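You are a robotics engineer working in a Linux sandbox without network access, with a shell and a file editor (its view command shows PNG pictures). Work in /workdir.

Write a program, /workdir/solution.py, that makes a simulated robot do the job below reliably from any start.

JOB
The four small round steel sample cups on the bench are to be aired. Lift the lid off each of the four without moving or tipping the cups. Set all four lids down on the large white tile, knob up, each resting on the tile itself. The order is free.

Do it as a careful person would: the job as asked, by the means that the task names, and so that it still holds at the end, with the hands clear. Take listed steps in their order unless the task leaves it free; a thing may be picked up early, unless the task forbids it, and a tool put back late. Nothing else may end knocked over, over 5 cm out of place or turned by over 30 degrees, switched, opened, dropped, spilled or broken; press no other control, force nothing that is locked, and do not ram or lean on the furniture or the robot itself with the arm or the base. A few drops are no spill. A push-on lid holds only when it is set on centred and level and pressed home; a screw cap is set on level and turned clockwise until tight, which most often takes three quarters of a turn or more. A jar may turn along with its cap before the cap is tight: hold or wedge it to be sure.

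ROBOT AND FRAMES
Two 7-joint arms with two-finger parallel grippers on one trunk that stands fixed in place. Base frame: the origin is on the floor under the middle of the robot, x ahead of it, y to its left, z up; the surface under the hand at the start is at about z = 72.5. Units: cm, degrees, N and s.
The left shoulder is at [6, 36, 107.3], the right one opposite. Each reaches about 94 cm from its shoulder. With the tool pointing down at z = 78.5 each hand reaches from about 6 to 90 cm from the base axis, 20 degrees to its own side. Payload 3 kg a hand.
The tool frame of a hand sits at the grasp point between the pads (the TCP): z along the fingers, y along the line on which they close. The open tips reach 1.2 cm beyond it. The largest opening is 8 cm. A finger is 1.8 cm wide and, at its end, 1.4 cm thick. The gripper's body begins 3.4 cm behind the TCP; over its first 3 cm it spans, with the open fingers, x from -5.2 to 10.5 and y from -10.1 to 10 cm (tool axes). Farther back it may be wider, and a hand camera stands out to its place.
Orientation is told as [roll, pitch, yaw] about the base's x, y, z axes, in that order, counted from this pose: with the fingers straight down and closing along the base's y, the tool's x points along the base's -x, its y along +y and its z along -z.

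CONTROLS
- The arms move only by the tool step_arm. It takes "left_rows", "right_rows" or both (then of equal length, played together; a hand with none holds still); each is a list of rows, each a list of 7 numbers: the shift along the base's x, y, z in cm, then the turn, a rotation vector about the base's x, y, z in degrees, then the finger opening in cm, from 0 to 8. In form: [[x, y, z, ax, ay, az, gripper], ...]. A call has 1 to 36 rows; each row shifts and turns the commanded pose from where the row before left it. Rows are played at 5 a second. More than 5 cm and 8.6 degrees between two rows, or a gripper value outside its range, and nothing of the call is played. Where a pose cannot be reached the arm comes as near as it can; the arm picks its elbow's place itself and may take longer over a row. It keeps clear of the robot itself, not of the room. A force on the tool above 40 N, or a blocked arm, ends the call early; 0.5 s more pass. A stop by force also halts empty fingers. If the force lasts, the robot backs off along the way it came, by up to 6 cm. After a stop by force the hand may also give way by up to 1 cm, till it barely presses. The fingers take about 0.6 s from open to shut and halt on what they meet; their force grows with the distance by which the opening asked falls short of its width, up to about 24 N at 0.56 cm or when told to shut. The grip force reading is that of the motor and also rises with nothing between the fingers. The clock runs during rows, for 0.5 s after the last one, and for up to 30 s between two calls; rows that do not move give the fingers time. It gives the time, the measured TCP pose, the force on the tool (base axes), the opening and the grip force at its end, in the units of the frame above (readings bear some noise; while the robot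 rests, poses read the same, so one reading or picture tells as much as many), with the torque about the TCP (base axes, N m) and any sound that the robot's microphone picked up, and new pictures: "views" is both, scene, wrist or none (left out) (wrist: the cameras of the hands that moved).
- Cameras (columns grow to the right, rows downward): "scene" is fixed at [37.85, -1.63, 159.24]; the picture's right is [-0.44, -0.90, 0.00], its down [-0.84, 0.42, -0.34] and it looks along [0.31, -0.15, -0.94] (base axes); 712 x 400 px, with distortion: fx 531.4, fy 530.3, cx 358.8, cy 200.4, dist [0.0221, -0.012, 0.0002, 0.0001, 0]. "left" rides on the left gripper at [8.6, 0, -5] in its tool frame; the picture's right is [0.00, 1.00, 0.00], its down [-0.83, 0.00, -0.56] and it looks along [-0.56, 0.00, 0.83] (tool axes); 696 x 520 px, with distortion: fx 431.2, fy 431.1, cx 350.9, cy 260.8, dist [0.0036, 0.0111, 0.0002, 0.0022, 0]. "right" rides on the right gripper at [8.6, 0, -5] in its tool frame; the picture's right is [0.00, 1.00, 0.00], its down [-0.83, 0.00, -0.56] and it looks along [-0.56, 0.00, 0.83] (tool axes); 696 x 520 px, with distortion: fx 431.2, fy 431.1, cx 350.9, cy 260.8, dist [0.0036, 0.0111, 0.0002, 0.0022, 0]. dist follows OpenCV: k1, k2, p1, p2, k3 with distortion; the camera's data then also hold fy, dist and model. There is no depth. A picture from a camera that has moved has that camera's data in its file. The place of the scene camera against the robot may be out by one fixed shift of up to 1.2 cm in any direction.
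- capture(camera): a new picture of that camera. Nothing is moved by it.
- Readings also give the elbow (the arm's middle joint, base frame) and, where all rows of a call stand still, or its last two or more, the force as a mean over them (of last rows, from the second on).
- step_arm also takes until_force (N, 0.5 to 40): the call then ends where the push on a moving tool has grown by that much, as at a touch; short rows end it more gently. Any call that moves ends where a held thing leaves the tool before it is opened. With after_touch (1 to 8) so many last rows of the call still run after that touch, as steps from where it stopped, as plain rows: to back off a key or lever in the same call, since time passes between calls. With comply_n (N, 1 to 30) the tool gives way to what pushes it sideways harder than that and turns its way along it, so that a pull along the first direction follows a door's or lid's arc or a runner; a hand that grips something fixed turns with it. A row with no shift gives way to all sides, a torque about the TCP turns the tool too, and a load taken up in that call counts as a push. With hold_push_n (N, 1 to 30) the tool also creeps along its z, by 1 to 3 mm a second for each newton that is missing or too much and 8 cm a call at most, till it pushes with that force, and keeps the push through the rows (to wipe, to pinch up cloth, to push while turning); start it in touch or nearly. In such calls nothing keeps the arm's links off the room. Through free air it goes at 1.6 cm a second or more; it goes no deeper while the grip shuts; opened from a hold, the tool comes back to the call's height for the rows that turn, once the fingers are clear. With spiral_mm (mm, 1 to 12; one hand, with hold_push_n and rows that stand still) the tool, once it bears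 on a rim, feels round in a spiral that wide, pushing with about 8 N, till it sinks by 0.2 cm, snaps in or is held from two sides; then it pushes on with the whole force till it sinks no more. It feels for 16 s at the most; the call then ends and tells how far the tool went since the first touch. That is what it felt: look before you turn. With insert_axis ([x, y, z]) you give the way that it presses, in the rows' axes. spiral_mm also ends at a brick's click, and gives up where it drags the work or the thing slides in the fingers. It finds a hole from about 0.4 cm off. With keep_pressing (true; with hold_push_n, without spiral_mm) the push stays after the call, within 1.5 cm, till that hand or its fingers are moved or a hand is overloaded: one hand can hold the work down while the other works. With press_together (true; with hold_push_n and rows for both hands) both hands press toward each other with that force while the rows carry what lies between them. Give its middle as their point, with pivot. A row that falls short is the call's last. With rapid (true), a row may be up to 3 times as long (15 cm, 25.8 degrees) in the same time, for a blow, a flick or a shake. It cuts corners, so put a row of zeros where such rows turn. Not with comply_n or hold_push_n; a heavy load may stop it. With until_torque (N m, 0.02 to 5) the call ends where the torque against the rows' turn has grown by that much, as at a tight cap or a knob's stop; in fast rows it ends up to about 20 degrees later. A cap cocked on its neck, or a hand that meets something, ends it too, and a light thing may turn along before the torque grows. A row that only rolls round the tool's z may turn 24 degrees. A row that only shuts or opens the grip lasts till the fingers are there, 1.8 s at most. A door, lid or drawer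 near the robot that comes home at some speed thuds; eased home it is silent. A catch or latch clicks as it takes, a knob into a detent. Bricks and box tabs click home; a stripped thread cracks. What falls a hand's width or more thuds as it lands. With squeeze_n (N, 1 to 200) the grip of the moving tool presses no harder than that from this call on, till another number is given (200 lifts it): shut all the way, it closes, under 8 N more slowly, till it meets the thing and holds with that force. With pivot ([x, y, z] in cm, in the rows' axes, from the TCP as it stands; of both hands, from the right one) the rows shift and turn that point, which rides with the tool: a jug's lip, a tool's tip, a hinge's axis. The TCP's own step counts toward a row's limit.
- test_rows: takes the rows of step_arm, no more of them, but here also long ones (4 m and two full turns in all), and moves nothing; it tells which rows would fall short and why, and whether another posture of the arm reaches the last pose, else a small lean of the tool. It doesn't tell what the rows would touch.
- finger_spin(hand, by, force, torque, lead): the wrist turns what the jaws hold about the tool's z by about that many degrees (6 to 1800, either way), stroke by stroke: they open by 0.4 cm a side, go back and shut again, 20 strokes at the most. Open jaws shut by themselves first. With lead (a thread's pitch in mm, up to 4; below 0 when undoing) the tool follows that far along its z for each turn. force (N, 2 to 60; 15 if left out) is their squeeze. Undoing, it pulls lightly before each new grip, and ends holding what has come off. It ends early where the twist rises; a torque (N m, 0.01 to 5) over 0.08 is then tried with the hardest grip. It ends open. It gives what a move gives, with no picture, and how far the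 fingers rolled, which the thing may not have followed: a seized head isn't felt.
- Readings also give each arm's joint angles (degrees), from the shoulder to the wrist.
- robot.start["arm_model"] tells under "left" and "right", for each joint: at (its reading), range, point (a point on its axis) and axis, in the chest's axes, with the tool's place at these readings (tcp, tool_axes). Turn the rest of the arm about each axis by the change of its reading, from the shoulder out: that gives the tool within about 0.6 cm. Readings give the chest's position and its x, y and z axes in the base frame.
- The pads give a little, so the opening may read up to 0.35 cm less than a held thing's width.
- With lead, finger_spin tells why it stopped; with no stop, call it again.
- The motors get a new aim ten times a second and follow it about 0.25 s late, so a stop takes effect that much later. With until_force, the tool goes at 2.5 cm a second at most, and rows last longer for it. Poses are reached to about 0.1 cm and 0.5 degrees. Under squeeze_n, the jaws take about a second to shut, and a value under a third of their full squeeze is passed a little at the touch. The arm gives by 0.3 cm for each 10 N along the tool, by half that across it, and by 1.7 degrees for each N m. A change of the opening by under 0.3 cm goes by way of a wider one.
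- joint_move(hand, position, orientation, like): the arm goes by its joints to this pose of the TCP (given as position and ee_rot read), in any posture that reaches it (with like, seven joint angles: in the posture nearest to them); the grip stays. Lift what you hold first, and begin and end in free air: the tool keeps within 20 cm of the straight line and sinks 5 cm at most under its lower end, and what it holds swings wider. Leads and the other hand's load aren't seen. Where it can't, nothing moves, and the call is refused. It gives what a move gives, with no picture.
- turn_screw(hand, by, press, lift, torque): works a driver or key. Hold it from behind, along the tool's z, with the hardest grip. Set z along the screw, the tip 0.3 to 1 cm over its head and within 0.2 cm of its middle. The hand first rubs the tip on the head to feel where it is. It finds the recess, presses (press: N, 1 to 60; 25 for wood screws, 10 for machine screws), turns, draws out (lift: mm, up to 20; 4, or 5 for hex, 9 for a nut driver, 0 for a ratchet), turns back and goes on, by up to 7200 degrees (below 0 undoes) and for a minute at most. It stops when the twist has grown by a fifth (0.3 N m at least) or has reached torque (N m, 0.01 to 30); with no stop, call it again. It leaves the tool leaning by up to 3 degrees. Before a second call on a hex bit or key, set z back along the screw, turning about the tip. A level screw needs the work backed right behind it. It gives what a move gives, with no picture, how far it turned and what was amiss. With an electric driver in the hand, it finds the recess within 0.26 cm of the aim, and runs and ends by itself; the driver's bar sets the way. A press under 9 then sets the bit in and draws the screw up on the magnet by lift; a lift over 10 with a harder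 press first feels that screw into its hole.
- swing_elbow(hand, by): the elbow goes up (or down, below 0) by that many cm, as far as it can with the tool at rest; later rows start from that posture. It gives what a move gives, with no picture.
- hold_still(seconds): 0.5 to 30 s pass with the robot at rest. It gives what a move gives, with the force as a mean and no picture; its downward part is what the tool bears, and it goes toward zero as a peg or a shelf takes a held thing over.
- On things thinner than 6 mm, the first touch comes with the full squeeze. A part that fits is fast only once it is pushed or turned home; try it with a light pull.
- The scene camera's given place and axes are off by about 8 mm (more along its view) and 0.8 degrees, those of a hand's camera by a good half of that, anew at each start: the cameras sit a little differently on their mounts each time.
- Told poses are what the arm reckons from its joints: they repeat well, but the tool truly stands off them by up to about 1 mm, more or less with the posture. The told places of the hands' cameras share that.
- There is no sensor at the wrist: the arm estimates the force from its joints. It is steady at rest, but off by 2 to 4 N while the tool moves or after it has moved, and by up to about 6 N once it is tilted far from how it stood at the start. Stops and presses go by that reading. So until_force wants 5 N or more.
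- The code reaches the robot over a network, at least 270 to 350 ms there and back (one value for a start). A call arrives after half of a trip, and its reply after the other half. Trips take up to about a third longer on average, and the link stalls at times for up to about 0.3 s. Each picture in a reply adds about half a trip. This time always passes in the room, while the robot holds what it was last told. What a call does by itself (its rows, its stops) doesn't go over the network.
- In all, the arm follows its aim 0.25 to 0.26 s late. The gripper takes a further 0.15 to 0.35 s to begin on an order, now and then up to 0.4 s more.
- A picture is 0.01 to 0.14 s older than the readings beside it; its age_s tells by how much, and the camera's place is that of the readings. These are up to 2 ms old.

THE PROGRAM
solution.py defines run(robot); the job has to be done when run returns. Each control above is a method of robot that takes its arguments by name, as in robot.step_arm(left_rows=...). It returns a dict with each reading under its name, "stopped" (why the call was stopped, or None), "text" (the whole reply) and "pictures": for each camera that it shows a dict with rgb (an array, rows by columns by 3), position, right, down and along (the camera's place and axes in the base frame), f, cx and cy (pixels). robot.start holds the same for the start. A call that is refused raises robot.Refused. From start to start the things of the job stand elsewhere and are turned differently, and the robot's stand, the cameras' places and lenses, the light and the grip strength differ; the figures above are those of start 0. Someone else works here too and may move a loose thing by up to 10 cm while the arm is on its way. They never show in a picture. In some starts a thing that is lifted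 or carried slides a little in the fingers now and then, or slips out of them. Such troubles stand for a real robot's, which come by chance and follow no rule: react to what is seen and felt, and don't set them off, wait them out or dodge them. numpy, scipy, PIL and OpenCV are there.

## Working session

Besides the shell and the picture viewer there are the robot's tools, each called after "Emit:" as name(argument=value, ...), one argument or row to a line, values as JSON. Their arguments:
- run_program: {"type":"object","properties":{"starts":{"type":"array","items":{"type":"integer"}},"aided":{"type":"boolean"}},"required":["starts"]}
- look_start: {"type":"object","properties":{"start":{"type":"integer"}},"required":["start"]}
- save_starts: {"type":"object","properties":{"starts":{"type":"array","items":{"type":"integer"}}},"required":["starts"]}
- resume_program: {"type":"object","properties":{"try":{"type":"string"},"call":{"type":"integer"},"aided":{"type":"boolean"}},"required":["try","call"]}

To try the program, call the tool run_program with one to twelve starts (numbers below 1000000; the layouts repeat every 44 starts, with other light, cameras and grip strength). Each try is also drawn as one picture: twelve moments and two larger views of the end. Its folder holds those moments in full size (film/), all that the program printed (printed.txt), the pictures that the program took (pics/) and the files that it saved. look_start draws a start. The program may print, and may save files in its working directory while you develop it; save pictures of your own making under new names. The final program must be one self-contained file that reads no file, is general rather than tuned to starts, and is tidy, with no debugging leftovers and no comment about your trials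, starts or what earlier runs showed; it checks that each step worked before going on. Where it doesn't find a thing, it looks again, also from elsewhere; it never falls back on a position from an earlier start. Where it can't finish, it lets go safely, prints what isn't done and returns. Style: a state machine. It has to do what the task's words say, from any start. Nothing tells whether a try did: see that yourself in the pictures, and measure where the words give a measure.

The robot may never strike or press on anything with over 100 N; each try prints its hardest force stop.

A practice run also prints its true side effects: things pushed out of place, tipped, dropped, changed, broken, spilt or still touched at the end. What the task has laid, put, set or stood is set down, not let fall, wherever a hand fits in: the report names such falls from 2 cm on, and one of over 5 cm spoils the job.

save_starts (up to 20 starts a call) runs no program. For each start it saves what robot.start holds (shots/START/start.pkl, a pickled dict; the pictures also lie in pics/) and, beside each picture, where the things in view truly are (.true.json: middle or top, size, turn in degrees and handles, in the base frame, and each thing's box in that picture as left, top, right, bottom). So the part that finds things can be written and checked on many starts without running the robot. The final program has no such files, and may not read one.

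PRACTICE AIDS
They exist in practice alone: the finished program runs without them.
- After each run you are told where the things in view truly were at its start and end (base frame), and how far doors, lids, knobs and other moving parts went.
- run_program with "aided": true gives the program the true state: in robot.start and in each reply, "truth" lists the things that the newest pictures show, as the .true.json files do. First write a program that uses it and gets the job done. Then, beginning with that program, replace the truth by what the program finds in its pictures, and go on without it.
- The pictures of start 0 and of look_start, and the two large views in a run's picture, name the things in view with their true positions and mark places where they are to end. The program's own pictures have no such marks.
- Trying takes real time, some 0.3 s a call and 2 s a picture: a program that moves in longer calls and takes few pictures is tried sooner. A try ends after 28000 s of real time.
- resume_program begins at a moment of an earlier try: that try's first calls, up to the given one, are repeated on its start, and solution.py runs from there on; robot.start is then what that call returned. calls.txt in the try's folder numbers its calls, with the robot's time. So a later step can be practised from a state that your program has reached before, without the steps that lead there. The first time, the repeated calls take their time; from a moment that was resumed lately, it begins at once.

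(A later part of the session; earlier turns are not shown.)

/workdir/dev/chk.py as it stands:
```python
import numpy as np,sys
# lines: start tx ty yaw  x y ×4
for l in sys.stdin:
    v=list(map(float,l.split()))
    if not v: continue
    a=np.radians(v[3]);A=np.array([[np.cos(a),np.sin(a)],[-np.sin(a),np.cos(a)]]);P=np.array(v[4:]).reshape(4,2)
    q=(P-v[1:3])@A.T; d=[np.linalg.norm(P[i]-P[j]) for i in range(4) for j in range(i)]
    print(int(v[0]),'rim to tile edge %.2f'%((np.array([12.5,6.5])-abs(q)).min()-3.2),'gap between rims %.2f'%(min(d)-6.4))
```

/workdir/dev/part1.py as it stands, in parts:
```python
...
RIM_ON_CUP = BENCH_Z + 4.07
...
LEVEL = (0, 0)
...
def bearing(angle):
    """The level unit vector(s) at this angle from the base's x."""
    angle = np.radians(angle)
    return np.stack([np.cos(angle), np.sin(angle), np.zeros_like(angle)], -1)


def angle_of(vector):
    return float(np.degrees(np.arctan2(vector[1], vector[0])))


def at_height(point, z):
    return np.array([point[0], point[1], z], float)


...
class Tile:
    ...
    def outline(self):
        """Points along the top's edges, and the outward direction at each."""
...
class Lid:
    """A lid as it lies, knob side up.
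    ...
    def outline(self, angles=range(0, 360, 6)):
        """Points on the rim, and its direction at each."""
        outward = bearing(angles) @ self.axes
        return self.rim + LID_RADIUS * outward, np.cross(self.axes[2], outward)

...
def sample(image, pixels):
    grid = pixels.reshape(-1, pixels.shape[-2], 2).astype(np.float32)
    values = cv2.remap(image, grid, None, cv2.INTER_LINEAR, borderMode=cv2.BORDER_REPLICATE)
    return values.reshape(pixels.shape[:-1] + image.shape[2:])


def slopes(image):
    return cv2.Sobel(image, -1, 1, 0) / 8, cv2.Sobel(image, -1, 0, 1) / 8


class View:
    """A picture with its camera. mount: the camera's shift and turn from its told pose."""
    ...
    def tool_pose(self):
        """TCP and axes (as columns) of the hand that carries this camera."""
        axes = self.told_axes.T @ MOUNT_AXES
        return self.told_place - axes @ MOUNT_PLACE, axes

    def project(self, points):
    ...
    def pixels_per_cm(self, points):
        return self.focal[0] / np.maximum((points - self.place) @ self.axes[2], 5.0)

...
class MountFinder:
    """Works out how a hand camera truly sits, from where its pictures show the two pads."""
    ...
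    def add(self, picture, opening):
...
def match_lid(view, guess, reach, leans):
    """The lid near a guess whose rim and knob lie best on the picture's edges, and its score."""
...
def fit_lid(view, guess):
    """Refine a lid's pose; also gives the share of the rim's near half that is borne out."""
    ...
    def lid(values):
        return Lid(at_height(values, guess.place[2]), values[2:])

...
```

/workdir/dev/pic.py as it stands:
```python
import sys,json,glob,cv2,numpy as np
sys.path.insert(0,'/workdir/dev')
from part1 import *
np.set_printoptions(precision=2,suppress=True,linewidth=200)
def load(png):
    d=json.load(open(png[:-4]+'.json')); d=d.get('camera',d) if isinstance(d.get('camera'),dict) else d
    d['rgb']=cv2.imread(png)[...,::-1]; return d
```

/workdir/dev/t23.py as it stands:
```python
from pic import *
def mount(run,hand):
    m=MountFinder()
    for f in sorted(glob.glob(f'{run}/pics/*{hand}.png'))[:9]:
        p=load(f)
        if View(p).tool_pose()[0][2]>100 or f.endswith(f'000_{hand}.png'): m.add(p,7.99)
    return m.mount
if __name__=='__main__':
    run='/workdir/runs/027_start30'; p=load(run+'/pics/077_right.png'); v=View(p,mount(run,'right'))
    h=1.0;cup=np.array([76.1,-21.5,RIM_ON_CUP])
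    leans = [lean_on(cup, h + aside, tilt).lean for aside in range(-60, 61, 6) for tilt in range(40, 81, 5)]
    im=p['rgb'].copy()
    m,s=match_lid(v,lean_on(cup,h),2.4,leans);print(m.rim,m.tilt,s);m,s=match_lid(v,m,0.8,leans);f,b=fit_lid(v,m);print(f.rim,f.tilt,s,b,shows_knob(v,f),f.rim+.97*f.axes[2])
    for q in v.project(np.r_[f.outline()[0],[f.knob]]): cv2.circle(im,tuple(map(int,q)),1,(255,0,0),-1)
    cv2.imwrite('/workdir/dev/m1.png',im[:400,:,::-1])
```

Emit:
run_program(
  starts=[200,201,203,205,207,208,211,212,214,217,219,210],
)

```text
start 200: the program ran to its end; ended at 130 s after 67 calls; force stops 0; side effects: none; picture: runs/029_start200/film.png
truly, at the start (base frame, cm): domed cup lid middle [70.8, 17.8, 77.6], turned -90.0 degrees; large white tile middle [55.2, 3.2, 72.8], turned 78.0 degrees; domed cup lid middle [70.9, 10.8, 77.6], turned -67.0 degrees; domed cup lid middle [71.4, -2.9, 77.6], turned -21.0 degrees; flat cup lid middle [71.5, -16.3, 77.6], turned 25.0 degrees; bath mains switch middle [74.9, -6.4, 81.3], turned to 0.0 degrees (shut 0.0, open 90.0); steel sample cup middle [71.5, -16.3, 74.6], turned 25.0 degrees; knobbed hole cap middle [85.2, -9.5, 95.6], turned -89.0 degrees; wide steel ring middle [85.2, -9.5, 95.0], turned -89.0 degrees; narrow steel ring middle [85.2, -9.5, 95.0], turned -89.0 degrees; steel sample cup middle [71.4, -2.9, 74.6], turned -21.0 degrees; amber rubber tube middle [64.8, 32.1, 72.9]; steel sample cup middle [70.8, 17.8, 74.6], turned -90.0 degrees; bath temperature dial middle [74.5, 6.5, 81.3], turned to 0.0 degrees (shut 0.0, open 260.0); knobbed hole cap middle [85.0, 1.8, 95.6], turned -89.0 degrees; wide steel ring middle [85.0, 1.8, 95.0], turned -89.0 degrees
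truly, at the end (base frame, cm): domed cup lid middle [58.2, 5.4, 74.3], turned -90.0 degrees; large white tile middle [55.2, 3.2, 72.8], turned 78.0 degrees; domed cup lid middle [54.5, 11.9, 74.3], turned -67.0 degrees; domed cup lid middle [52.0, 0.9, 74.3], turned -21.0 degrees; flat cup lid middle [55.8, -5.7, 74.3], turned 25.0 degrees; bath temperature dial middle [74.5, 6.5, 81.3], turned to 0.0 degrees (shut 0.0, open 260.0); bath mains switch middle [74.9, -6.4, 81.3], turned to 0.0 degrees (shut 0.0, open 90.0); knobbed hole cap middle [85.0, 1.8, 95.6], turned -89.0 degrees; wide steel ring middle [85.0, 1.8, 95.0], turned -89.0 degrees; narrow steel ring middle [85.0, 1.8, 95.0], turned -89.0 degrees; steel sample cup middle [71.4, -2.9, 74.6], turned -21.0 degrees; steel sample cup middle [70.9, 10.8, 74.6], turned -67.0 degrees; knobbed hole cap middle [84.8, 13.2, 95.6], turned -89.0 degrees; wide steel ring middle [84.8, 13.2, 95.0], turned -89.0 degrees; narrow steel ring middle [84.8, 13.2, 95.0], turned -89.0 degrees; knobbed hole cap middle [85.2, -9.5, 95.6], turned -89.0 degrees
truly, parts that move: bath mains switch turns from 0 (shut) to 90 (open) degrees: 0 at the start, 0 to 0 on the way, 0 at the end; bath temperature dial turns from 0 (shut) to 260 (open) degrees: 0 at the start, 0 to 0 on the way, 0 at the end; pipette plunger slides from 0 (shut) to 12 (open) mm: -0 at the start, -0 to -0 on the way, -0 at the end
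Done: all four lids rest on the tile, knob up.

start 201: the program ran to its end; ended at 129 s after 69 calls; force stops 0; side effects: none; picture: runs/029_start201/film.png
truly, at the start (base frame, cm): domed cup lid middle [75.8, 7.8, 77.6], turned -90.0 degrees; large white tile middle [59.4, -25.3, 72.8], turned -94.0 degrees; domed cup lid middle [75.9, 0.8, 77.6], turned -67.0 degrees; domed cup lid middle [76.4, -12.9, 77.6], turned -21.0 degrees; flat cup lid middle [76.5, -26.3, 77.6], turned 25.0 degrees; knobbed hole cap middle [89.8, 3.2, 95.6], turned -89.0 degrees; wide steel ring middle [89.8, 3.2, 95.0], turned -89.0 degrees; narrow steel ring middle [89.8, 3.2, 95.0], turned -89.0 degrees; steel sample cup middle [75.8, 7.8, 74.6], turned -90.0 degrees; bath temperature dial middle [79.5, -3.5, 81.3], turned to 0.0 degrees (shut 0.0, open 260.0); amber rubber tube middle [69.8, 22.1, 72.9]; pipette plunger middle [77.8, 16.5, 73.8], slid to -0.0 (shut 0.0, open 1.2); steel sample cup middle [75.9, 0.8, 74.6], turned -67.0 degrees; steel sample cup middle [76.5, -26.3, 74.6], turned 25.0 degrees; knobbed hole cap middle [90.0, -8.2, 95.6], turned -89.0 degrees; wide steel ring middle [90.0, -8.2, 95.0], turned -89.0 degrees
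truly, at the end (base frame, cm): domed cup lid middle [57.4, -16.9, 74.3], turned -90.0 degrees; large white tile middle [59.4, -25.3, 72.8], turned -94.0 degrees; domed cup lid middle [62.0, -22.8, 74.3], turned -67.0 degrees; domed cup lid middle [56.6, -28.0, 74.3], turned -21.0 degrees; flat cup lid middle [61.3, -34.0, 74.3], turned 25.0 degrees; bath mains switch middle [79.9, -16.4, 81.3], turned to 0.0 degrees (shut 0.0, open 90.0); steel sample cup middle [76.5, -26.3, 74.6], turned 25.0 degrees; steel sample cup middle [76.4, -12.9, 74.6], turned -21.0 degrees; wide steel ring middle [90.2, -19.5, 95.0], turned -89.0 degrees; narrow steel ring middle [90.2, -19.5, 95.0], turned -89.0 degrees; bath temperature dial middle [79.5, -3.5, 81.3], turned to 0.0 degrees (shut 0.0, open 260.0); knobbed hole cap middle [90.0, -8.2, 95.6], turned -89.0 degrees; wide steel ring middle [90.0, -8.2, 95.0], turned -89.0 degrees; narrow steel ring middle [90.0, -8.2, 95.0], turned -89.0 degrees; steel sample cup middle [75.9, 0.8, 74.6], turned -67.0 degrees
truly, parts that move: bath temperature dial turns from 0 (shut) to 260 (open) degrees: 0 at the start, 0 to 0 on the way, 0 at the end; pipette plunger slides from 0 (shut) to 12 (open) mm: -0 at the start, -0 to -0 on the way, -0 at the end; bath mains switch turns from 0 (shut) to 90 (open) degrees: 0 at the start, 0 to 0 on the way, 0 at the end
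Done: all four lids rest on the tile, knob up.

start 203: the program ran to its end; ended at 120 s after 65 calls; force stops 0; side effects: none; picture: runs/029_start203/film.png
truly, at the start (base frame, cm): domed cup lid middle [70.8, 7.8, 77.6], turned -90.0 degrees; large white tile middle [54.1, -11.9, 72.8], turned -102.0 degrees; domed cup lid middle [70.9, 0.8, 77.6], turned -67.0 degrees; domed cup lid middle [71.4, -12.9, 77.6], turned -21.0 degrees; flat cup lid middle [71.5, -26.3, 77.6], turned 25.0 degrees; amber rubber tube middle [64.8, 22.1, 72.9]; steel sample cup middle [70.8, 7.8, 74.6], turned -90.0 degrees; pipette plunger middle [72.8, 16.5, 73.8], slid to -0.0 (shut 0.0, open 1.2); steel sample cup middle [70.9, 0.8, 74.6], turned -67.0 degrees; bath temperature dial middle [74.5, -3.5, 81.3], turned to 0.0 degrees (shut 0.0, open 260.0); narrow steel ring middle [84.8, 3.2, 95.0], turned -89.0 degrees; wide steel ring middle [84.8, 3.2, 95.0], turned -89.0 degrees; knobbed hole cap middle [84.8, 3.2, 95.6], turned -89.0 degrees; pipette middle [84.6, 18.8, 73.3], turned 15.0 degrees; bagged buffer salt bottle middle [75.3, 32.2, 75.8], turned -88.0 degrees; steel sample cup middle [71.5, -26.3, 74.6], turned 25.0 degrees
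truly, at the end (base frame, cm): domed cup lid middle [53.3, -2.9, 74.3], turned -90.0 degrees; large white tile middle [54.1, -11.9, 72.8], turned -102.0 degrees; domed cup lid middle [57.1, -9.5, 74.3], turned -67.0 degrees; domed cup lid middle [51.1, -13.9, 74.3], turned -21.0 degrees; flat cup lid middle [54.7, -20.4, 74.3], turned 25.0 degrees; bath mains switch middle [74.9, -16.4, 81.3], turned to 0.0 degrees (shut 0.0, open 90.0); bath temperature dial middle [74.5, -3.5, 81.3], turned to 0.0 degrees (shut 0.0, open 260.0); knobbed hole cap middle [85.0, -8.2, 95.6], turned -89.0 degrees; steel sample cup middle [71.4, -12.9, 74.6], turned -21.0 degrees; wide steel ring middle [85.0, -8.2, 95.0], turned -89.0 degrees; narrow steel ring middle [85.0, -8.2, 95.0], turned -89.0 degrees; knobbed hole cap middle [85.2, -19.5, 95.6], turned -89.0 degrees; wide steel ring middle [85.2, -19.5, 95.0], turned -89.0 degrees; narrow steel ring middle [85.2, -19.5, 95.0], turned -89.0 degrees; steel sample cup middle [70.9, 0.8, 74.6], turned -67.0 degrees; knobbed hole cap middle [84.8, 3.2, 95.6], turned -89.0 degrees
truly, parts that move: pipette plunger slides from 0 (shut) to 12 (open) mm: -0 at the start, -0 to -0 on the way, -0 at the end; bath temperature dial turns from 0 (shut) to 260 (open) degrees: 0 at the start, 0 to 0 on the way, 0 at the end; bath mains switch turns from 0 (shut) to 90 (open) degrees: 0 at the start, 0 to 0 on the way, 0 at the end
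Done: all four lids rest on the tile, knob up.

start 205: the program ran to its end; ended at 127 s after 66 calls; force stops 0; side effects: none; picture: runs/029_start205/film.png
truly, at the start (base frame, cm): domed cup lid middle [70.8, 12.8, 77.6], turned -90.0 degrees; large white tile middle [51.8, -10.5, 72.8], turned -99.0 degrees; domed cup lid middle [70.9, 5.8, 77.6], turned -67.0 degrees; domed cup lid middle [71.4, -7.9, 77.6], turned -21.0 degrees; flat cup lid middle [71.5, -21.3, 77.6], turned 25.0 degrees; amber rubber tube middle [64.8, 27.1, 72.9]; steel sample cup middle [70.8, 12.8, 74.6], turned -90.0 degrees; pipette plunger middle [72.8, 21.5, 73.8], slid to -0.0 (shut 0.0, open 1.2); steel sample cup middle [70.9, 5.8, 74.6], turned -67.0 degrees; bath temperature dial middle [74.5, 1.5, 81.3], turned to 0.0 degrees (shut 0.0, open 260.0); bath mains switch middle [74.9, -11.4, 81.3], turned to 0.0 degrees (shut 0.0, open 90.0); steel sample cup middle [71.5, -21.3, 74.6], turned 25.0 degrees; bagged buffer salt bottle middle [75.3, 37.2, 75.8], turned -88.0 degrees; pipette middle [84.6, 23.8, 73.3], turned 15.0 degrees; steel sample cup middle [71.4, -7.9, 74.6], turned -21.0 degrees; narrow steel ring middle [84.8, 8.2, 95.0], turned -89.0 degrees
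truly, at the end (base frame, cm): domed cup lid middle [50.2, -1.8, 74.3], turned -90.0 degrees; large white tile middle [51.8, -10.5, 72.8], turned -99.0 degrees; domed cup lid middle [54.5, -8.0, 74.3], turned -67.0 degrees; domed cup lid middle [48.8, -12.7, 74.3], turned -21.0 degrees; flat cup lid middle [52.9, -18.9, 74.3], turned 25.0 degrees; bath mains switch middle [74.9, -11.4, 81.3], turned to 0.0 degrees (shut 0.0, open 90.0); bath temperature dial middle [74.5, 1.5, 81.3], turned to 0.0 degrees (shut 0.0, open 260.0); steel sample cup middle [71.4, -7.9, 74.6], turned -21.0 degrees; knobbed hole cap middle [85.2, -14.5, 95.6], turned -89.0 degrees; wide steel ring middle [85.2, -14.5, 95.0], turned -89.0 degrees; narrow steel ring middle [85.2, -14.5, 95.0], turned -89.0 degrees; knobbed hole cap middle [85.0, -3.2, 95.6], turned -89.0 degrees; wide steel ring middle [85.0, -3.2, 95.0], turned -89.0 degrees; narrow steel ring middle [85.0, -3.2, 95.0], turned -89.0 degrees; steel sample cup middle [71.5, -21.3, 74.6], turned 25.0 degrees; black vial cap middle [87.8, -10.4, 100.3], turned -60.0 degrees
truly, parts that move: pipette plunger slides from 0 (shut) to 12 (open) mm: -0 at the start, -0 to -0 on the way, -0 at the end; bath temperature dial turns from 0 (shut) to 260 (open) degrees: 0 at the start, 0 to 0 on the way, 0 at the end; bath mains switch turns from 0 (shut) to 90 (open) degrees: 0 at the start, 0 to 0 on the way, 0 at the end
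Done: all four lids rest on the tile, knob up.

start 207: the program ran to its end; ended at 121 s after 65 calls; force stops 0; side effects: none; picture: runs/029_start207/film.png
truly, at the start (base frame, cm): domed cup lid middle [65.8, 12.8, 77.6], turned -90.0 degrees; large white tile middle [48.9, -9.0, 72.8], turned 98.0 degrees; domed cup lid middle [65.9, 5.8, 77.6], turned -67.0 degrees; domed cup lid middle [66.4, -7.9, 77.6], turned -21.0 degrees; flat cup lid middle [66.5, -21.3, 77.6], turned 25.0 degrees; bath mains switch middle [69.9, -11.4, 81.3], turned to 0.0 degrees (shut 0.0, open 90.0); steel sample cup middle [66.5, -21.3, 74.6], turned 25.0 degrees; bagged buffer salt bottle middle [70.3, 37.2, 75.8], turned -88.0 degrees; knobbed hole cap middle [80.2, -14.5, 95.6], turned -89.0 degrees; wide steel ring middle [80.2, -14.5, 95.0], turned -89.0 degrees; narrow steel ring middle [80.2, -14.5, 95.0], turned -89.0 degrees; amber rubber tube middle [59.8, 27.1, 72.9]; knobbed hole cap middle [79.8, 8.2, 95.6], turned -89.0 degrees; wide steel ring middle [79.8, 8.2, 95.0], turned -89.0 degrees; narrow steel ring middle [79.8, 8.2, 95.0], turned -89.0 degrees; pipette plunger middle [67.8, 21.5, 73.8], slid to -0.0 (shut 0.0, open 1.2)
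truly, at the end (base frame, cm): domed cup lid middle [50.9, -6.3, 74.3], turned -90.0 degrees; large white tile middle [48.9, -9.0, 72.8], turned 98.0 degrees; domed cup lid middle [45.2, -1.4, 74.3], turned -67.0 degrees; domed cup lid middle [46.8, -12.4, 74.3], turned -21.0 degrees; flat cup lid middle [52.4, -17.4, 74.3], turned 25.0 degrees; bath mains switch middle [69.9, -11.4, 81.3], turned to 0.0 degrees (shut 0.0, open 90.0); bath temperature dial middle [69.5, 1.5, 81.3], turned to 0.0 degrees (shut 0.0, open 260.0); steel sample cup middle [66.4, -7.9, 74.6], turned -21.0 degrees; knobbed hole cap middle [80.2, -14.5, 95.6], turned -89.0 degrees; knobbed hole cap middle [80.0, -3.2, 95.6], turned -89.0 degrees; wide steel ring middle [80.2, -14.5, 95.0], turned -89.0 degrees; wide steel ring middle [80.0, -3.2, 95.0], turned -89.0 degrees; narrow steel ring middle [80.2, -14.5, 95.0], turned -89.0 degrees; narrow steel ring middle [80.0, -3.2, 95.0], turned -89.0 degrees; glass sample vial middle [56.0, 51.7, 75.0], turned -50.0 degrees; steel sample cup middle [66.5, -21.3, 74.6], turned 25.0 degrees
truly, parts that move: bath mains switch turns from 0 (shut) to 90 (open) degrees: 0 at the start, 0 to 0 on the way, 0 at the end; pipette plunger slides from 0 (shut) to 12 (open) mm: -0 at the start, -0 to -0 on the way, -0 at the end; bath temperature dial turns from 0 (shut) to 260 (open) degrees: 0 at the start, 0 to 0 on the way, 0 at the end
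Done: all four lids rest on the tile, knob up.

start 208: the program ran to its end; ended at 149 s after 77 calls; force stops 0; side effects: none; picture: runs/029_start208/film.png
truly, at the start (base frame, cm): domed cup lid middle [70.8, 7.8, 77.6], turned -90.0 degrees; large white tile middle [56.0, -24.6, 72.8], turned -106.0 degrees; domed cup lid middle [70.9, 0.8, 77.6], turned -67.0 degrees; domed cup lid middle [71.4, -12.9, 77.6], turned -21.0 degrees; flat cup lid middle [71.5, -26.3, 77.6], turned 25.0 degrees; amber rubber tube middle [64.8, 22.1, 72.9]; pipette plunger middle [72.8, 16.5, 73.8], slid to -0.0 (shut 0.0, open 1.2); steel sample cup middle [70.8, 7.8, 74.6], turned -90.0 degrees; pipette middle [84.6, 18.8, 73.3], turned 15.0 degrees; bagged buffer salt bottle middle [75.3, 32.2, 75.8], turned -88.0 degrees; narrow steel ring middle [84.8, 3.2, 95.0], turned -89.0 degrees; wide steel ring middle [84.8, 3.2, 95.0], turned -89.0 degrees; knobbed hole cap middle [84.8, 3.2, 95.6], turned -89.0 degrees; steel sample cup middle [70.9, 0.8, 74.6], turned -67.0 degrees; bath temperature dial middle [74.5, -3.5, 81.3], turned to 0.0 degrees (shut 0.0, open 260.0); white carrier bag middle [91.8, 28.8, 81.4]
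truly, at the end (base frame, cm): domed cup lid middle [56.0, -16.0, 74.3], turned -90.0 degrees; large white tile middle [56.0, -24.6, 72.8], turned -106.0 degrees; domed cup lid middle [59.4, -22.7, 74.3], turned -67.0 degrees; domed cup lid middle [53.0, -26.5, 74.3], turned -21.0 degrees; flat cup lid middle [56.1, -33.4, 74.3], turned 25.0 degrees; bath mains switch middle [74.9, -16.4, 81.3], turned to 0.0 degrees (shut 0.0, open 90.0); knobbed hole cap middle [85.2, -19.5, 95.6], turned -89.0 degrees; wide steel ring middle [85.2, -19.5, 95.0], turned -89.0 degrees; narrow steel ring middle [85.2, -19.5, 95.0], turned -89.0 degrees; steel sample cup middle [71.5, -26.3, 74.6], turned 25.0 degrees; steel sample cup middle [71.4, -12.9, 74.6], turned -21.0 degrees; knobbed hole cap middle [85.0, -8.2, 95.6], turned -89.0 degrees; wide steel ring middle [85.0, -8.2, 95.0], turned -89.0 degrees; narrow steel ring middle [85.0, -8.2, 95.0], turned -89.0 degrees; bath temperature dial middle [74.5, -3.5, 81.3], turned to 0.0 degrees (shut 0.0, open 260.0); vial box lid middle [90.7, -14.9, 106.8], turned to -0.0 degrees (shut 0.0, open 160.0)
truly, parts that move: pipette plunger slides from 0 (shut) to 12 (open) mm: -0 at the start, -0 to -0 on the way, -0 at the end; bath temperature dial turns from 0 (shut) to 260 (open) degrees: 0 at the start, 0 to 0 on the way, 0 at the end; bath mains switch turns from 0 (shut) to 90 (open) degrees: 0 at the start, 0 to 0 on the way, 0 at the end; vial box lid turns from 0 (shut) to 160 (open) degrees: -0 at the start, -0 to -0 on the way, -0 at the end
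Trying again: the lid is not under the hand.
Done: all four lids rest on the tile, knob up.

start 211: the program ran to its end; ended at 131 s after 68 calls; force stops 0; side effects: none; picture: runs/029_start211/film.png
truly, at the start (base frame, cm): domed cup lid middle [75.8, 12.8, 77.6], turned -90.0 degrees; large white tile middle [58.5, -12.8, 72.8], turned -115.0 degrees; domed cup lid middle [75.9, 5.8, 77.6], turned -67.0 degrees; domed cup lid middle [76.4, -7.9, 77.6], turned -21.0 degrees; flat cup lid middle [76.5, -21.3, 77.6], turned 25.0 degrees; amber rubber tube middle [69.8, 27.1, 72.9]; steel sample cup middle [75.8, 12.8, 74.6], turned -90.0 degrees; bath temperature dial middle [79.5, 1.5, 81.3], turned to 0.0 degrees (shut 0.0, open 260.0); pipette plunger middle [77.8, 21.5, 73.8], slid to -0.0 (shut 0.0, open 1.2); steel sample cup middle [75.9, 5.8, 74.6], turned -67.0 degrees; knobbed hole cap middle [89.8, 8.2, 95.6], turned -89.0 degrees; wide steel ring middle [89.8, 8.2, 95.0], turned -89.0 degrees; narrow steel ring middle [89.8, 8.2, 95.0], turned -89.0 degrees; steel sample cup middle [76.5, -21.3, 74.6], turned 25.0 degrees; bath mains switch middle [79.9, -11.4, 81.3], turned to 0.0 degrees (shut 0.0, open 90.0); bagged buffer salt bottle middle [80.3, 37.2, 75.8], turned -88.0 degrees
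truly, at the end (base frame, cm): domed cup lid middle [59.9, -4.1, 74.3], turned -90.0 degrees; large white tile middle [58.5, -12.8, 72.8], turned -115.0 degrees; domed cup lid middle [62.1, -11.3, 74.3], turned -67.0 degrees; domed cup lid middle [55.3, -14.2, 74.3], turned -21.0 degrees; flat cup lid middle [57.3, -21.5, 74.3], turned 25.0 degrees; bath mains switch middle [79.9, -11.4, 81.3], turned to 0.0 degrees (shut 0.0, open 90.0); bath temperature dial middle [79.5, 1.5, 81.3], turned to 0.0 degrees (shut 0.0, open 260.0); knobbed hole cap middle [90.2, -14.5, 95.6], turned -89.0 degrees; wide steel ring middle [90.2, -14.5, 95.0], turned -89.0 degrees; narrow steel ring middle [90.2, -14.5, 95.0], turned -89.0 degrees; steel sample cup middle [76.4, -7.9, 74.6], turned -21.0 degrees; steel sample cup middle [76.5, -21.3, 74.6], turned 25.0 degrees; knobbed hole cap middle [90.0, -3.2, 95.6], turned -89.0 degrees; wide steel ring middle [90.0, -3.2, 95.0], turned -89.0 degrees; narrow steel ring middle [90.0, -3.2, 95.0], turned -89.0 degrees; black vial cap middle [92.8, -10.4, 100.3], turned -60.0 degrees
truly, parts that move: bath temperature dial turns from 0 (shut) to 260 (open) degrees: 0 at the start, 0 to 0 on the way, 0 at the end; pipette plunger slides from 0 (shut) to 12 (open) mm: -0 at the start, -0 to -0 on the way, -0 at the end; bath mains switch turns from 0 (shut) to 90 (open) degrees: 0 at the start, 0 to 0 on the way, 0 at the end
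Done: all four lids rest on the tile, knob up.

start 212: the program ran to its end; ended at 127 s after 67 calls; force stops 0; side effects: none; picture: runs/029_start212/film.png
truly, at the start (base frame, cm): domed cup lid middle [65.8, 12.8, 77.6], turned -90.0 degrees; large white tile middle [46.6, -19.4, 72.8], turned 89.0 degrees; domed cup lid middle [65.9, 5.8, 77.6], turned -67.0 degrees; domed cup lid middle [66.4, -7.9, 77.6], turned -21.0 degrees; flat cup lid middle [66.5, -21.3, 77.6], turned 25.0 degrees; steel sample cup middle [66.5, -21.3, 74.6], turned 25.0 degrees; bath temperature dial middle [69.5, 1.5, 81.3], turned to 0.0 degrees (shut 0.0, open 260.0); bath mains switch middle [69.9, -11.4, 81.3], turned to 0.0 degrees (shut 0.0, open 90.0); steel sample cup middle [65.8, 12.8, 74.6], turned -90.0 degrees; steel sample cup middle [65.9, 5.8, 74.6], turned -67.0 degrees; knobbed hole cap middle [79.8, 8.2, 95.6], turned -89.0 degrees; wide steel ring middle [79.8, 8.2, 95.0], turned -89.0 degrees; narrow steel ring middle [79.8, 8.2, 95.0], turned -89.0 degrees; steel sample cup middle [66.4, -7.9, 74.6], turned -21.0 degrees; amber rubber tube middle [59.8, 27.1, 72.9]; pipette plunger middle [67.8, 21.5, 73.8], slid to -0.0 (shut 0.0, open 1.2)
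truly, at the end (base frame, cm): domed cup lid middle [44.1, -10.8, 74.3], turned -90.0 degrees; large white tile middle [46.6, -19.4, 72.8], turned 89.0 degrees; domed cup lid middle [48.9, -16.4, 74.3], turned -66.0 degrees; domed cup lid middle [43.8, -21.9, 74.3], turned -21.0 degrees; flat cup lid middle [48.9, -27.5, 74.3], turned 25.0 degrees; bath mains switch middle [69.9, -11.4, 81.3], turned to 0.0 degrees (shut 0.0, open 90.0); steel sample cup middle [66.5, -21.3, 74.6], turned 25.0 degrees; knobbed hole cap middle [80.2, -14.5, 95.6], turned -89.0 degrees; wide steel ring middle [80.2, -14.5, 95.0], turned -89.0 degrees; narrow steel ring middle [80.2, -14.5, 95.0], turned -89.0 degrees; steel sample cup middle [66.4, -7.9, 74.6], turned -21.0 degrees; bath temperature dial middle [69.5, 1.5, 81.3], turned to 0.0 degrees (shut 0.0, open 260.0); black vial cap middle [82.8, -10.4, 100.3], turned -60.0 degrees; knobbed hole cap middle [80.0, -3.2, 95.6], turned -89.0 degrees; wide steel ring middle [80.0, -3.2, 95.0], turned -89.0 degrees; narrow steel ring middle [80.0, -3.2, 95.0], turned -89.0 degrees
truly, parts that move: bath temperature dial turns from 0 (shut) to 260 (open) degrees: 0 at the start, 0 to 0 on the way, 0 at the end; bath mains switch turns from 0 (shut) to 90 (open) degrees: 0 at the start, 0 to 0 on the way, 0 at the end; pipette plunger slides from 0 (shut) to 12 (open) mm: -0 at the start, -0 to -0 on the way, -0 at the end
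Done: all four lids rest on the tile, knob up.

start 214: the program ran to its end; ended at 116 s after 65 calls; force stops 0; side effects: none; picture: runs/029_start214/film.png
truly, at the start (base frame, cm): domed cup lid middle [70.8, 7.8, 77.6], turned -90.0 degrees; large white tile middle [51.7, -9.6, 72.8], turned 75.0 degrees; domed cup lid middle [70.9, 0.8, 77.6], turned -67.0 degrees; domed cup lid middle [71.4, -12.9, 77.6], turned -21.0 degrees; flat cup lid middle [71.5, -26.3, 77.6], turned 25.0 degrees; amber rubber tube middle [64.8, 22.1, 72.9]; pipette plunger middle [72.8, 16.5, 73.8], slid to -0.0 (shut 0.0, open 1.2); steel sample cup middle [70.8, 7.8, 74.6], turned -90.0 degrees; bagged buffer salt bottle middle [75.3, 32.2, 75.8], turned -88.0 degrees; steel sample cup middle [70.9, 0.8, 74.6], turned -67.0 degrees; pipette middle [84.6, 18.8, 73.3], turned 15.0 degrees; bath temperature dial middle [74.5, -3.5, 81.3], turned to 0.0 degrees (shut 0.0, open 260.0); narrow steel ring middle [84.8, 3.2, 95.0], turned -89.0 degrees; wide steel ring middle [84.8, 3.2, 95.0], turned -89.0 degrees; knobbed hole cap middle [84.8, 3.2, 95.6], turned -89.0 degrees; steel sample cup middle [71.5, -26.3, 74.6], turned 25.0 degrees
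truly, at the end (base frame, cm): domed cup lid middle [51.1, -0.7, 74.3], turned -90.0 degrees; large white tile middle [51.7, -9.6, 72.8], turned 75.0 degrees; domed cup lid middle [54.5, -7.3, 74.3], turned -67.0 degrees; domed cup lid middle [48.4, -11.4, 74.3], turned -21.0 degrees; flat cup lid middle [51.8, -18.2, 74.3], turned 25.0 degrees; bath temperature dial middle [74.5, -3.5, 81.3], turned to 0.0 degrees (shut 0.0, open 260.0); bath mains switch middle [74.9, -16.4, 81.3], turned to 0.0 degrees (shut 0.0, open 90.0); steel sample cup middle [71.4, -12.9, 74.6], turned -21.0 degrees; knobbed hole cap middle [85.0, -8.2, 95.6], turned -89.0 degrees; wide steel ring middle [85.0, -8.2, 95.0], turned -89.0 degrees; narrow steel ring middle [85.0, -8.2, 95.0], turned -89.0 degrees; steel sample cup middle [70.9, 0.8, 74.6], turned -67.0 degrees; knobbed hole cap middle [85.2, -19.5, 95.6], turned -89.0 degrees; wide steel ring middle [85.2, -19.5, 95.0], turned -89.0 degrees; narrow steel ring middle [85.2, -19.5, 95.0], turned -89.0 degrees; knobbed hole cap middle [84.8, 3.2, 95.6], turned -89.0 degrees
truly, parts that move: pipette plunger slides from 0 (shut) to 12 (open) mm: -0 at the start, -0 to -0 on the way, -0 at the end; bath temperature dial turns from 0 (shut) to 260 (open) degrees: 0 at the start, 0 to 0 on the way, 0 at the end; bath mains switch turns from 0 (shut) to 90 (open) degrees: 0 at the start, 0 to 0 on the way, 0 at the end
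Done: all four lids rest on the tile, knob up.

start 217: the program ran to its end; ended at 127 s after 68 calls; force stops 0; side effects: none; picture: runs/029_start217/film.png
truly, at the start (base frame, cm): domed cup lid middle [75.8, 7.8, 77.6], turned -90.0 degrees; large white tile middle [60.2, -22.8, 72.8], turned -109.0 degrees; domed cup lid middle [75.9, 0.8, 77.6], turned -67.0 degrees; domed cup lid middle [76.4, -12.9, 77.6], turned -21.0 degrees; flat cup lid middle [76.5, -26.3, 77.6], turned 25.0 degrees; amber rubber tube middle [69.8, 22.1, 72.9]; steel sample cup middle [75.8, 7.8, 74.6], turned -90.0 degrees; pipette plunger middle [77.8, 16.5, 73.8], slid to -0.0 (shut 0.0, open 1.2); steel sample cup middle [75.9, 0.8, 74.6], turned -67.0 degrees; bath temperature dial middle [79.5, -3.5, 81.3], turned to 0.0 degrees (shut 0.0, open 260.0); narrow steel ring middle [89.8, 3.2, 95.0], turned -89.0 degrees; wide steel ring middle [89.8, 3.2, 95.0], turned -89.0 degrees; knobbed hole cap middle [89.8, 3.2, 95.6], turned -89.0 degrees; bagged buffer salt bottle middle [80.3, 32.2, 75.8], turned -88.0 degrees; steel sample cup middle [76.5, -26.3, 74.6], turned 25.0 degrees; bath mains switch middle [79.9, -16.4, 81.3], turned to 0.0 degrees (shut 0.0, open 90.0)
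truly, at the end (base frame, cm): domed cup lid middle [60.3, -13.9, 74.3], turned -96.0 degrees; large white tile middle [60.2, -22.8, 72.8], turned -109.0 degrees; domed cup lid middle [63.5, -20.8, 74.3], turned -67.0 degrees; domed cup lid middle [56.8, -24.5, 74.3], turned -21.0 degrees; flat cup lid middle [59.9, -31.4, 74.3], turned 25.0 degrees; bath mains switch middle [79.9, -16.4, 81.3], turned to 0.0 degrees (shut 0.0, open 90.0); steel sample cup middle [76.5, -26.3, 74.6], turned 25.0 degrees; steel sample cup middle [76.4, -12.9, 74.6], turned -21.0 degrees; bath temperature dial middle [79.5, -3.5, 81.3], turned to 0.0 degrees (shut 0.0, open 260.0); knobbed hole cap middle [90.0, -8.2, 95.6], turned -89.0 degrees; wide steel ring middle [90.0, -8.2, 95.0], turned -89.0 degrees; narrow steel ring middle [90.0, -8.2, 95.0], turned -89.0 degrees; steel sample cup middle [75.9, 0.8, 74.6], turned -67.0 degrees; knobbed hole cap middle [89.8, 3.2, 95.6], turned -89.0 degrees; wide steel ring middle [89.8, 3.2, 95.0], turned -89.0 degrees; narrow steel ring middle [89.8, 3.2, 95.0], turned -89.0 degrees
truly, parts that move: pipette plunger slides from 0 (shut) to 12 (open) mm: -0 at the start, -0 to -0 on the way, -0 at the end; bath temperature dial turns from 0 (shut) to 260 (open) degrees: 0 at the start, 0 to 0 on the way, 0 at the end; bath mains switch turns from 0 (shut) to 90 (open) degrees: 0 at the start, 0 to 0 on the way, 0 at the end
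Done: all four lids rest on the tile, knob up.

start 219: the program ran to its end; ended at 122 s after 67 calls; force stops 0; side effects: none; picture: runs/029_start219/film.png
truly, at the start (base frame, cm): domed cup lid middle [65.8, 12.8, 77.6], turned -90.0 degrees; large white tile middle [51.4, -17.1, 72.8], turned 76.0 degrees; domed cup lid middle [65.9, 5.8, 77.6], turned -67.0 degrees; domed cup lid middle [66.4, -7.9, 77.6], turned -21.0 degrees; flat cup lid middle [66.5, -21.3, 77.6], turned 25.0 degrees; steel sample cup middle [66.5, -21.3, 74.6], turned 25.0 degrees; knobbed hole cap middle [79.8, 8.2, 95.6], turned -89.0 degrees; wide steel ring middle [79.8, 8.2, 95.0], turned -89.0 degrees; narrow steel ring middle [79.8, 8.2, 95.0], turned -89.0 degrees; bath mains switch middle [69.9, -11.4, 81.3], turned to 0.0 degrees (shut 0.0, open 90.0); bath temperature dial middle [69.5, 1.5, 81.3], turned to 0.0 degrees (shut 0.0, open 260.0); steel sample cup middle [65.8, 12.8, 74.6], turned -90.0 degrees; amber rubber tube middle [59.8, 27.1, 72.9]; pipette plunger middle [67.8, 21.5, 73.8], slid to -0.0 (shut 0.0, open 1.2); steel sample cup middle [66.4, -7.9, 74.6], turned -21.0 degrees; steel sample cup middle [65.9, 5.8, 74.6], turned -67.0 degrees
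truly, at the end (base frame, cm): domed cup lid middle [50.8, -8.1, 74.3], turned -90.0 degrees; large white tile middle [51.4, -17.1, 72.8], turned 76.0 degrees; domed cup lid middle [54.4, -14.8, 74.3], turned -66.0 degrees; domed cup lid middle [48.5, -19.1, 74.3], turned -21.0 degrees; flat cup lid middle [51.8, -25.8, 74.3], turned 25.0 degrees; bath mains switch middle [69.9, -11.4, 81.3], turned to 0.0 degrees (shut 0.0, open 90.0); knobbed hole cap middle [80.2, -14.5, 95.6], turned -89.0 degrees; wide steel ring middle [80.2, -14.5, 95.0], turned -89.0 degrees; narrow steel ring middle [80.2, -14.5, 95.0], turned -89.0 degrees; steel sample cup middle [66.5, -21.3, 74.6], turned 25.0 degrees; steel sample cup middle [66.4, -7.9, 74.6], turned -21.0 degrees; bath temperature dial middle [69.5, 1.5, 81.3], turned to 0.0 degrees (shut 0.0, open 260.0); knobbed hole cap middle [80.0, -3.2, 95.6], turned -89.0 degrees; wide steel ring middle [80.0, -3.2, 95.0], turned -89.0 degrees; narrow steel ring middle [80.0, -3.2, 95.0], turned -89.0 degrees; black vial cap middle [84.8, -6.9, 100.3], turned -90.0 degrees
truly, parts that move: bath mains switch turns from 0 (shut) to 90 (open) degrees: 0 at the start, 0 to 0 on the way, 0 at the end; bath temperature dial turns from 0 (shut) to 260 (open) degrees: 0 at the start, 0 to 0 on the way, 0 at the end; pipette plunger slides from 0 (shut) to 12 (open) mm: -0 at the start, -0 to -0 on the way, -0 at the end; hot plate dial turns from 0 (shut) to 270 (open) degrees: 0 at the start, 0 to 0 on the way, 0 at the end
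Done: all four lids rest on the tile, knob up.

start 210: the program ran to its end; ended at 131 s after 70 calls; force stops 0; side effects: none; picture: runs/029_start210/film.png
truly, at the start (base frame, cm): domed cup lid middle [51.6, 55.6, 77.6], turned -45.0 degrees; large white tile middle [58.7, 23.2, 72.8], turned 133.0 degrees; domed cup lid middle [56.6, 50.7, 77.6], turned -22.0 degrees; domed cup lid middle [66.7, 41.4, 77.6], turned 24.0 degrees; flat cup lid middle [76.2, 32.0, 77.6], turned 70.0 degrees; bath temperature dial middle [62.2, 50.2, 81.3], turned to 0.0 degrees (shut 0.0, open 260.0); steel sample cup middle [51.6, 55.6, 74.6], turned -45.0 degrees; steel sample cup middle [56.6, 50.7, 74.6], turned -22.0 degrees; amber rubber tube middle [37.3, 61.5, 72.9]; knobbed hole cap middle [64.8, 62.3, 95.6], turned -44.0 degrees; wide steel ring middle [64.8, 62.3, 95.0], turned -44.0 degrees; narrow steel ring middle [64.8, 62.3, 95.0], turned -44.0 degrees; pipette plunger middle [46.8, 63.2, 73.8], slid to -0.0 (shut 0.0, open 1.2); knobbed hole cap middle [72.9, 54.4, 95.6], turned -44.0 degrees; wide steel ring middle [72.9, 54.4, 95.0], turned -44.0 degrees; narrow steel ring middle [72.9, 54.4, 95.0], turned -44.0 degrees
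truly, at the end (base frame, cm): domed cup lid middle [50.9, 27.4, 74.3], turned -45.0 degrees; large white tile middle [58.7, 23.2, 72.8], turned 133.0 degrees; domed cup lid middle [58.4, 26.8, 74.3], turned -22.0 degrees; domed cup lid middle [58.6, 19.2, 74.3], turned 24.0 degrees; flat cup lid middle [66.1, 18.5, 74.3], turned 70.0 degrees; bath mains switch middle [71.6, 41.4, 81.3], turned to 0.0 degrees (shut 0.0, open 90.0); knobbed hole cap middle [81.1, 46.5, 95.6], turned -44.0 degrees; wide steel ring middle [81.1, 46.5, 95.0], turned -44.0 degrees; narrow steel ring middle [81.1, 46.5, 95.0], turned -44.0 degrees; steel sample cup middle [76.2, 32.0, 74.6], turned 70.0 degrees; steel sample cup middle [66.7, 41.4, 74.6], turned 24.0 degrees; bath temperature dial middle [62.2, 50.2, 81.3], turned to 0.0 degrees (shut 0.0, open 260.0); knobbed hole cap middle [72.9, 54.4, 95.6], turned -44.0 degrees; wide steel ring middle [72.9, 54.4, 95.0], turned -44.0 degrees; narrow steel ring middle [72.9, 54.4, 95.0], turned -44.0 degrees; black vial cap middle [79.0, 55.1, 100.3], turned -45.0 degrees
truly, parts that move: bath temperature dial turns from 0 (shut) to 260 (open) degrees: 0 at the start, 0 to 0 on the way, 0 at the end; pipette plunger slides from 0 (shut) to 12 (open) mm: -0 at the start, -0 to -0 on the way, -0 at the end; bath mains switch turns from 0 (shut) to 90 (open) degrees: 0 at the start, 0 to 0 on the way, 0 at the end
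Done: all four lids rest on the tile, knob up.
```

```bash
cd /workdir && python dev/chk.py <<'E'
200 55.2 3.2 78 58.2 5.4 54.5 11.9 52.0 0.9 55.8 -5.7
201 59.4 -25.3 -94 57.4 -16.9 62.0 -22.8 56.6 -28.0 61.3 -34.0
203 54.1 -11.9 -102 53.3 -2.9 57.1 -9.5 51.1 -13.9 54.7 -20.4
205 51.8 -10.5 -99 50.2 -1.8 54.5 -8.0 48.8 -12.7 52.9 -18.9
207 48.9 -9.0 98 50.9 -6.3 45.2 -1.4 46.8 -12.4 52.4 -17.4
208 56.0 -24.6 -106 56.0 -16.0 59.4 -22.7 53.0 -26.5 56.1 -33.4
211 58.5 -12.8 -115 59.9 -4.1 62.1 -11.3 55.3 -14.2 57.3 -21.5
212 46.6 -19.4 89 44.1 -10.8 48.9 -16.4 43.8 -21.9 48.9 -27.5
214 51.7 -9.6 75 51.1 -0.7 54.5 -7.3 48.4 -11.4 51.8 -18.2
217 60.2 -22.8 -109 60.3 -13.9 63.5 -20.8 56.8 -24.5 59.9 -31.4
219 51.4 -17.1 76 50.8 -8.1 54.4 -14.8 48.5 -19.1 51.8 -25.8
210 58.7 23.2 133 50.9 27.4 58.4 26.8 58.6 19.2 66.1 18.5
E
cd dev; python - <<'E'
from t23 import *
for f in sorted(glob.glob('/workdir/runs/029_start208/pics/*t.png')):
    t=View(load(f)).tool_pose()[0]
    if t[2]<90: print(f[-13:],t,end='; ')
import os
fs=[sorted(glob.glob(d+'/pics/*t.png'))[-1] for d in sorted(glob.glob('/workdir/runs/029_*'))]
ims=[cv2.resize(cv2.imread(f)[40:360],None,fx=.55,fy=.55,interpolation=cv2.INTER_AREA) for f in fs]
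cv2.imwrite('m1.png',np.vstack([np.hstack(ims[i:i+4]) for i in (0,4,8)]))
E
```

```text
200 rim to tile edge 0.65 gap between rims 1.08
201 rim to tile edge 0.70 gap between rims 1.08
203 rim to tile edge 0.65 gap between rims 1.03
205 rim to tile edge 0.36 gap between rims 0.99
207 rim to tile edge 0.49 gap between rims 0.95
208 rim to tile edge 0.56 gap between rims 1.04
211 rim to tile edge 0.67 gap between rims 0.99
212 rim to tile edge 0.54 gap between rims 0.98
214 rim to tile edge 0.42 gap between rims 0.95
217 rim to tile edge 0.50 gap between rims 1.16
219 rim to tile edge 0.54 gap between rims 0.90
210 rim to tile edge 0.46 gap between rims 1.12
013_right.png [ 68.6  -26.41  88.35]; 016_right.png [ 71.01 -26.15  81.89]; 022_right.png [ 56.24 -33.38  80.22]; 033_right.png [ 68.72 -12.93  88.26]; 035_right.png [ 70.93 -12.89  82.04]; 042_right.png [ 52.98 -26.52  80.14]; 053_right.png [68.27  0.84 88.29]; 056_right.png [70.48  0.86 81.95]; 063_right.png [ 59.31 -22.62  80.19]; 073_right.png [68.19  7.67 88.37]; 076_right.png [70.4   7.83 82.  ]; 084_right.png [68.08  7.6  88.36]; 087_right.png [70.5   7.89 81.95]; 093_right.png [ 56.11 -15.89  80.18]; 
```

View /workdir/dev/m1.png

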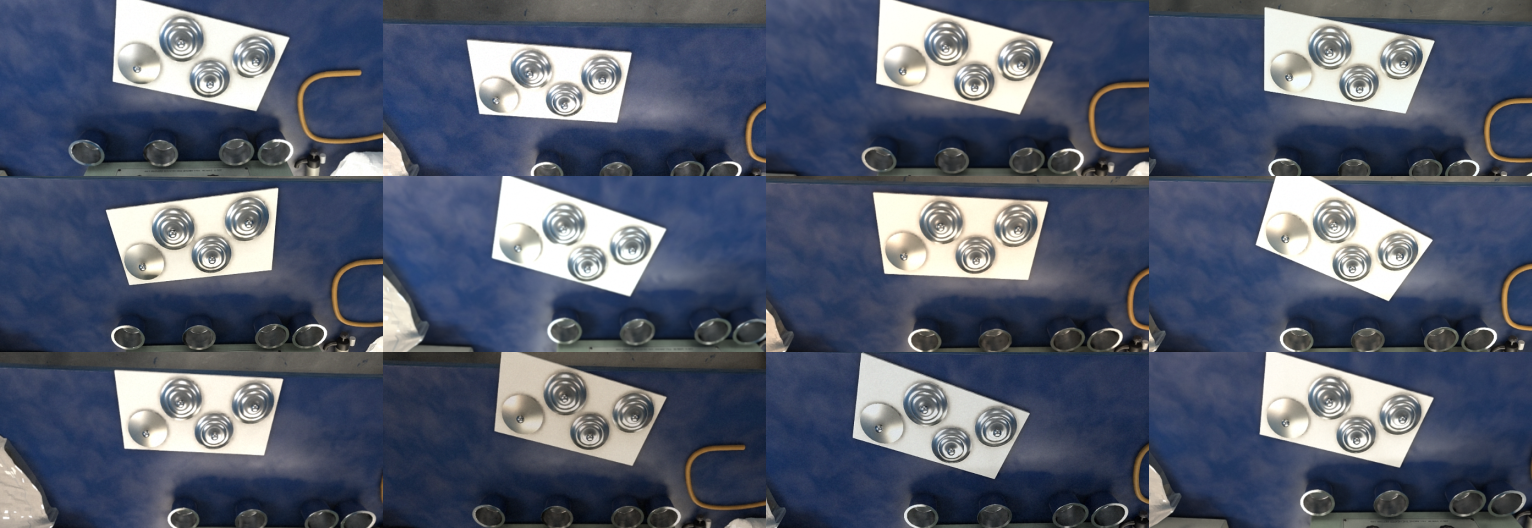

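```bash
cd /workdir/dev && cat > t26.py <<'E'
from t23 import *
from multiprocessing import Pool
import pickle
def glint(view,lid):
    x, y = np.meshgrid(*[np.arange(-1.0, 1.01, 0.06)] * 2)
    pixels = view.project(lid.knob) + np.dstack([x, y]) * view.pixels_per_cm(lid.knob)
    patch = cv2.GaussianBlur(np.log(sample(view.rgb, pixels).mean(2) + 20), (0, 0), 1.0)
    g = np.dstack(slopes(patch))[np.hypot(x, y) < 0.6]
    return np.sqrt(max(np.linalg.eigvalsh(np.cov(g.T))[0], 0))
def one(run):
    out=[]
    for hand in('left','right'):
        m=MountFinder()
        for f in sorted(glob.glob(f'{run}/pics/*{hand}.png')):
            p=load(f); t,A=View(p).tool_pose()
            if t[2]>81.5: m.add(p,7.99 if t[2]>89.5 or '000_' in f else 2.3)
            if 81.5<t[2]<82.5:
                v=View(p,m.mount); h=angle_of(-A[:,0]); g=Lid(at_height(t+0.5*bearing(h),RIM_ON_CUP))
                l0,s=match_lid(v,g,0.6,[LEVEL]); l,b=fit_lid(v,l0)
                out.append((f,b,glint(v,l),s,l.rim-g.rim,v.project(np.r_[l.outline()[0],[l.knob]])))
    return out
if __name__=='__main__':
    with Pool() as p: R=sum(p.map(one,sorted(glob.glob('/workdir/runs/029_*')+glob.glob('/workdir/runs/020_*'))),[])
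    pickle.dump(R,open('/tmp/R.pkl','wb')); print(len(R)); ims=[]
    for k in(1,2):
        for r in sorted(R,key=lambda r:r[k])[:5]: print(r[0][14:],'b %.2f g %.3f s %.2f'%r[1:4],r[4])
        print()
    for r in [r for r in R if '208' in r[0]][-2:]+[min((r for r in R if '208' not in r[0]),key=lambda r:r[k]) for k in(1,2)]:
        im=cv2.imread(r[0])
        for q in r[5]: cv2.circle(im,tuple(np.round(q).astype(int)),1,(0,0,255),-1)
        ims.append(im[170:420,190:510])
    cv2.imwrite('m1.png',np.hstack(ims))
E
time python t26.py
```

```text
97
029_start212/pics/015_right.png b 0.71 g 0.058 s 0.29 [ 0.02 -0.06  0.  ]
020_start151/pics/071_right.png b 0.73 g 0.046 s 0.48 [-0.03 -0.01  0.  ]
020_start153/pics/056_left.png b 0.73 g 0.050 s 0.51 [0.15 0.06 0.  ]
029_start212/pics/074_right.png b 0.73 g 0.042 s 0.45 [-0.05 -0.03  0.  ]
020_start148/pics/016_right.png b 0.76 g 0.061 s 0.36 [ 0.01 -0.08  0.  ]

029_start208/pics/076_right.png b 1.00 g 0.035 s 0.47 [-0.08  0.04  0.  ]
020_start136/pics/071_right.png b 0.82 g 0.037 s 0.57 [ 0.16 -0.06  0.  ]
029_start211/pics/076_left.png b 0.96 g 0.039 s 0.50 [-0.15 -0.02  0.  ]
029_start217/pics/075_left.png b 0.87 g 0.040 s 0.49 [ 0.06 -0.05  0.  ]
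029_start208/pics/087_right.png b 0.98 g 0.040 s 0.41 [-0.19 -0.    0.  ]

real	1m0.013s
user	1m53.256s
sys	0m2.991s
```

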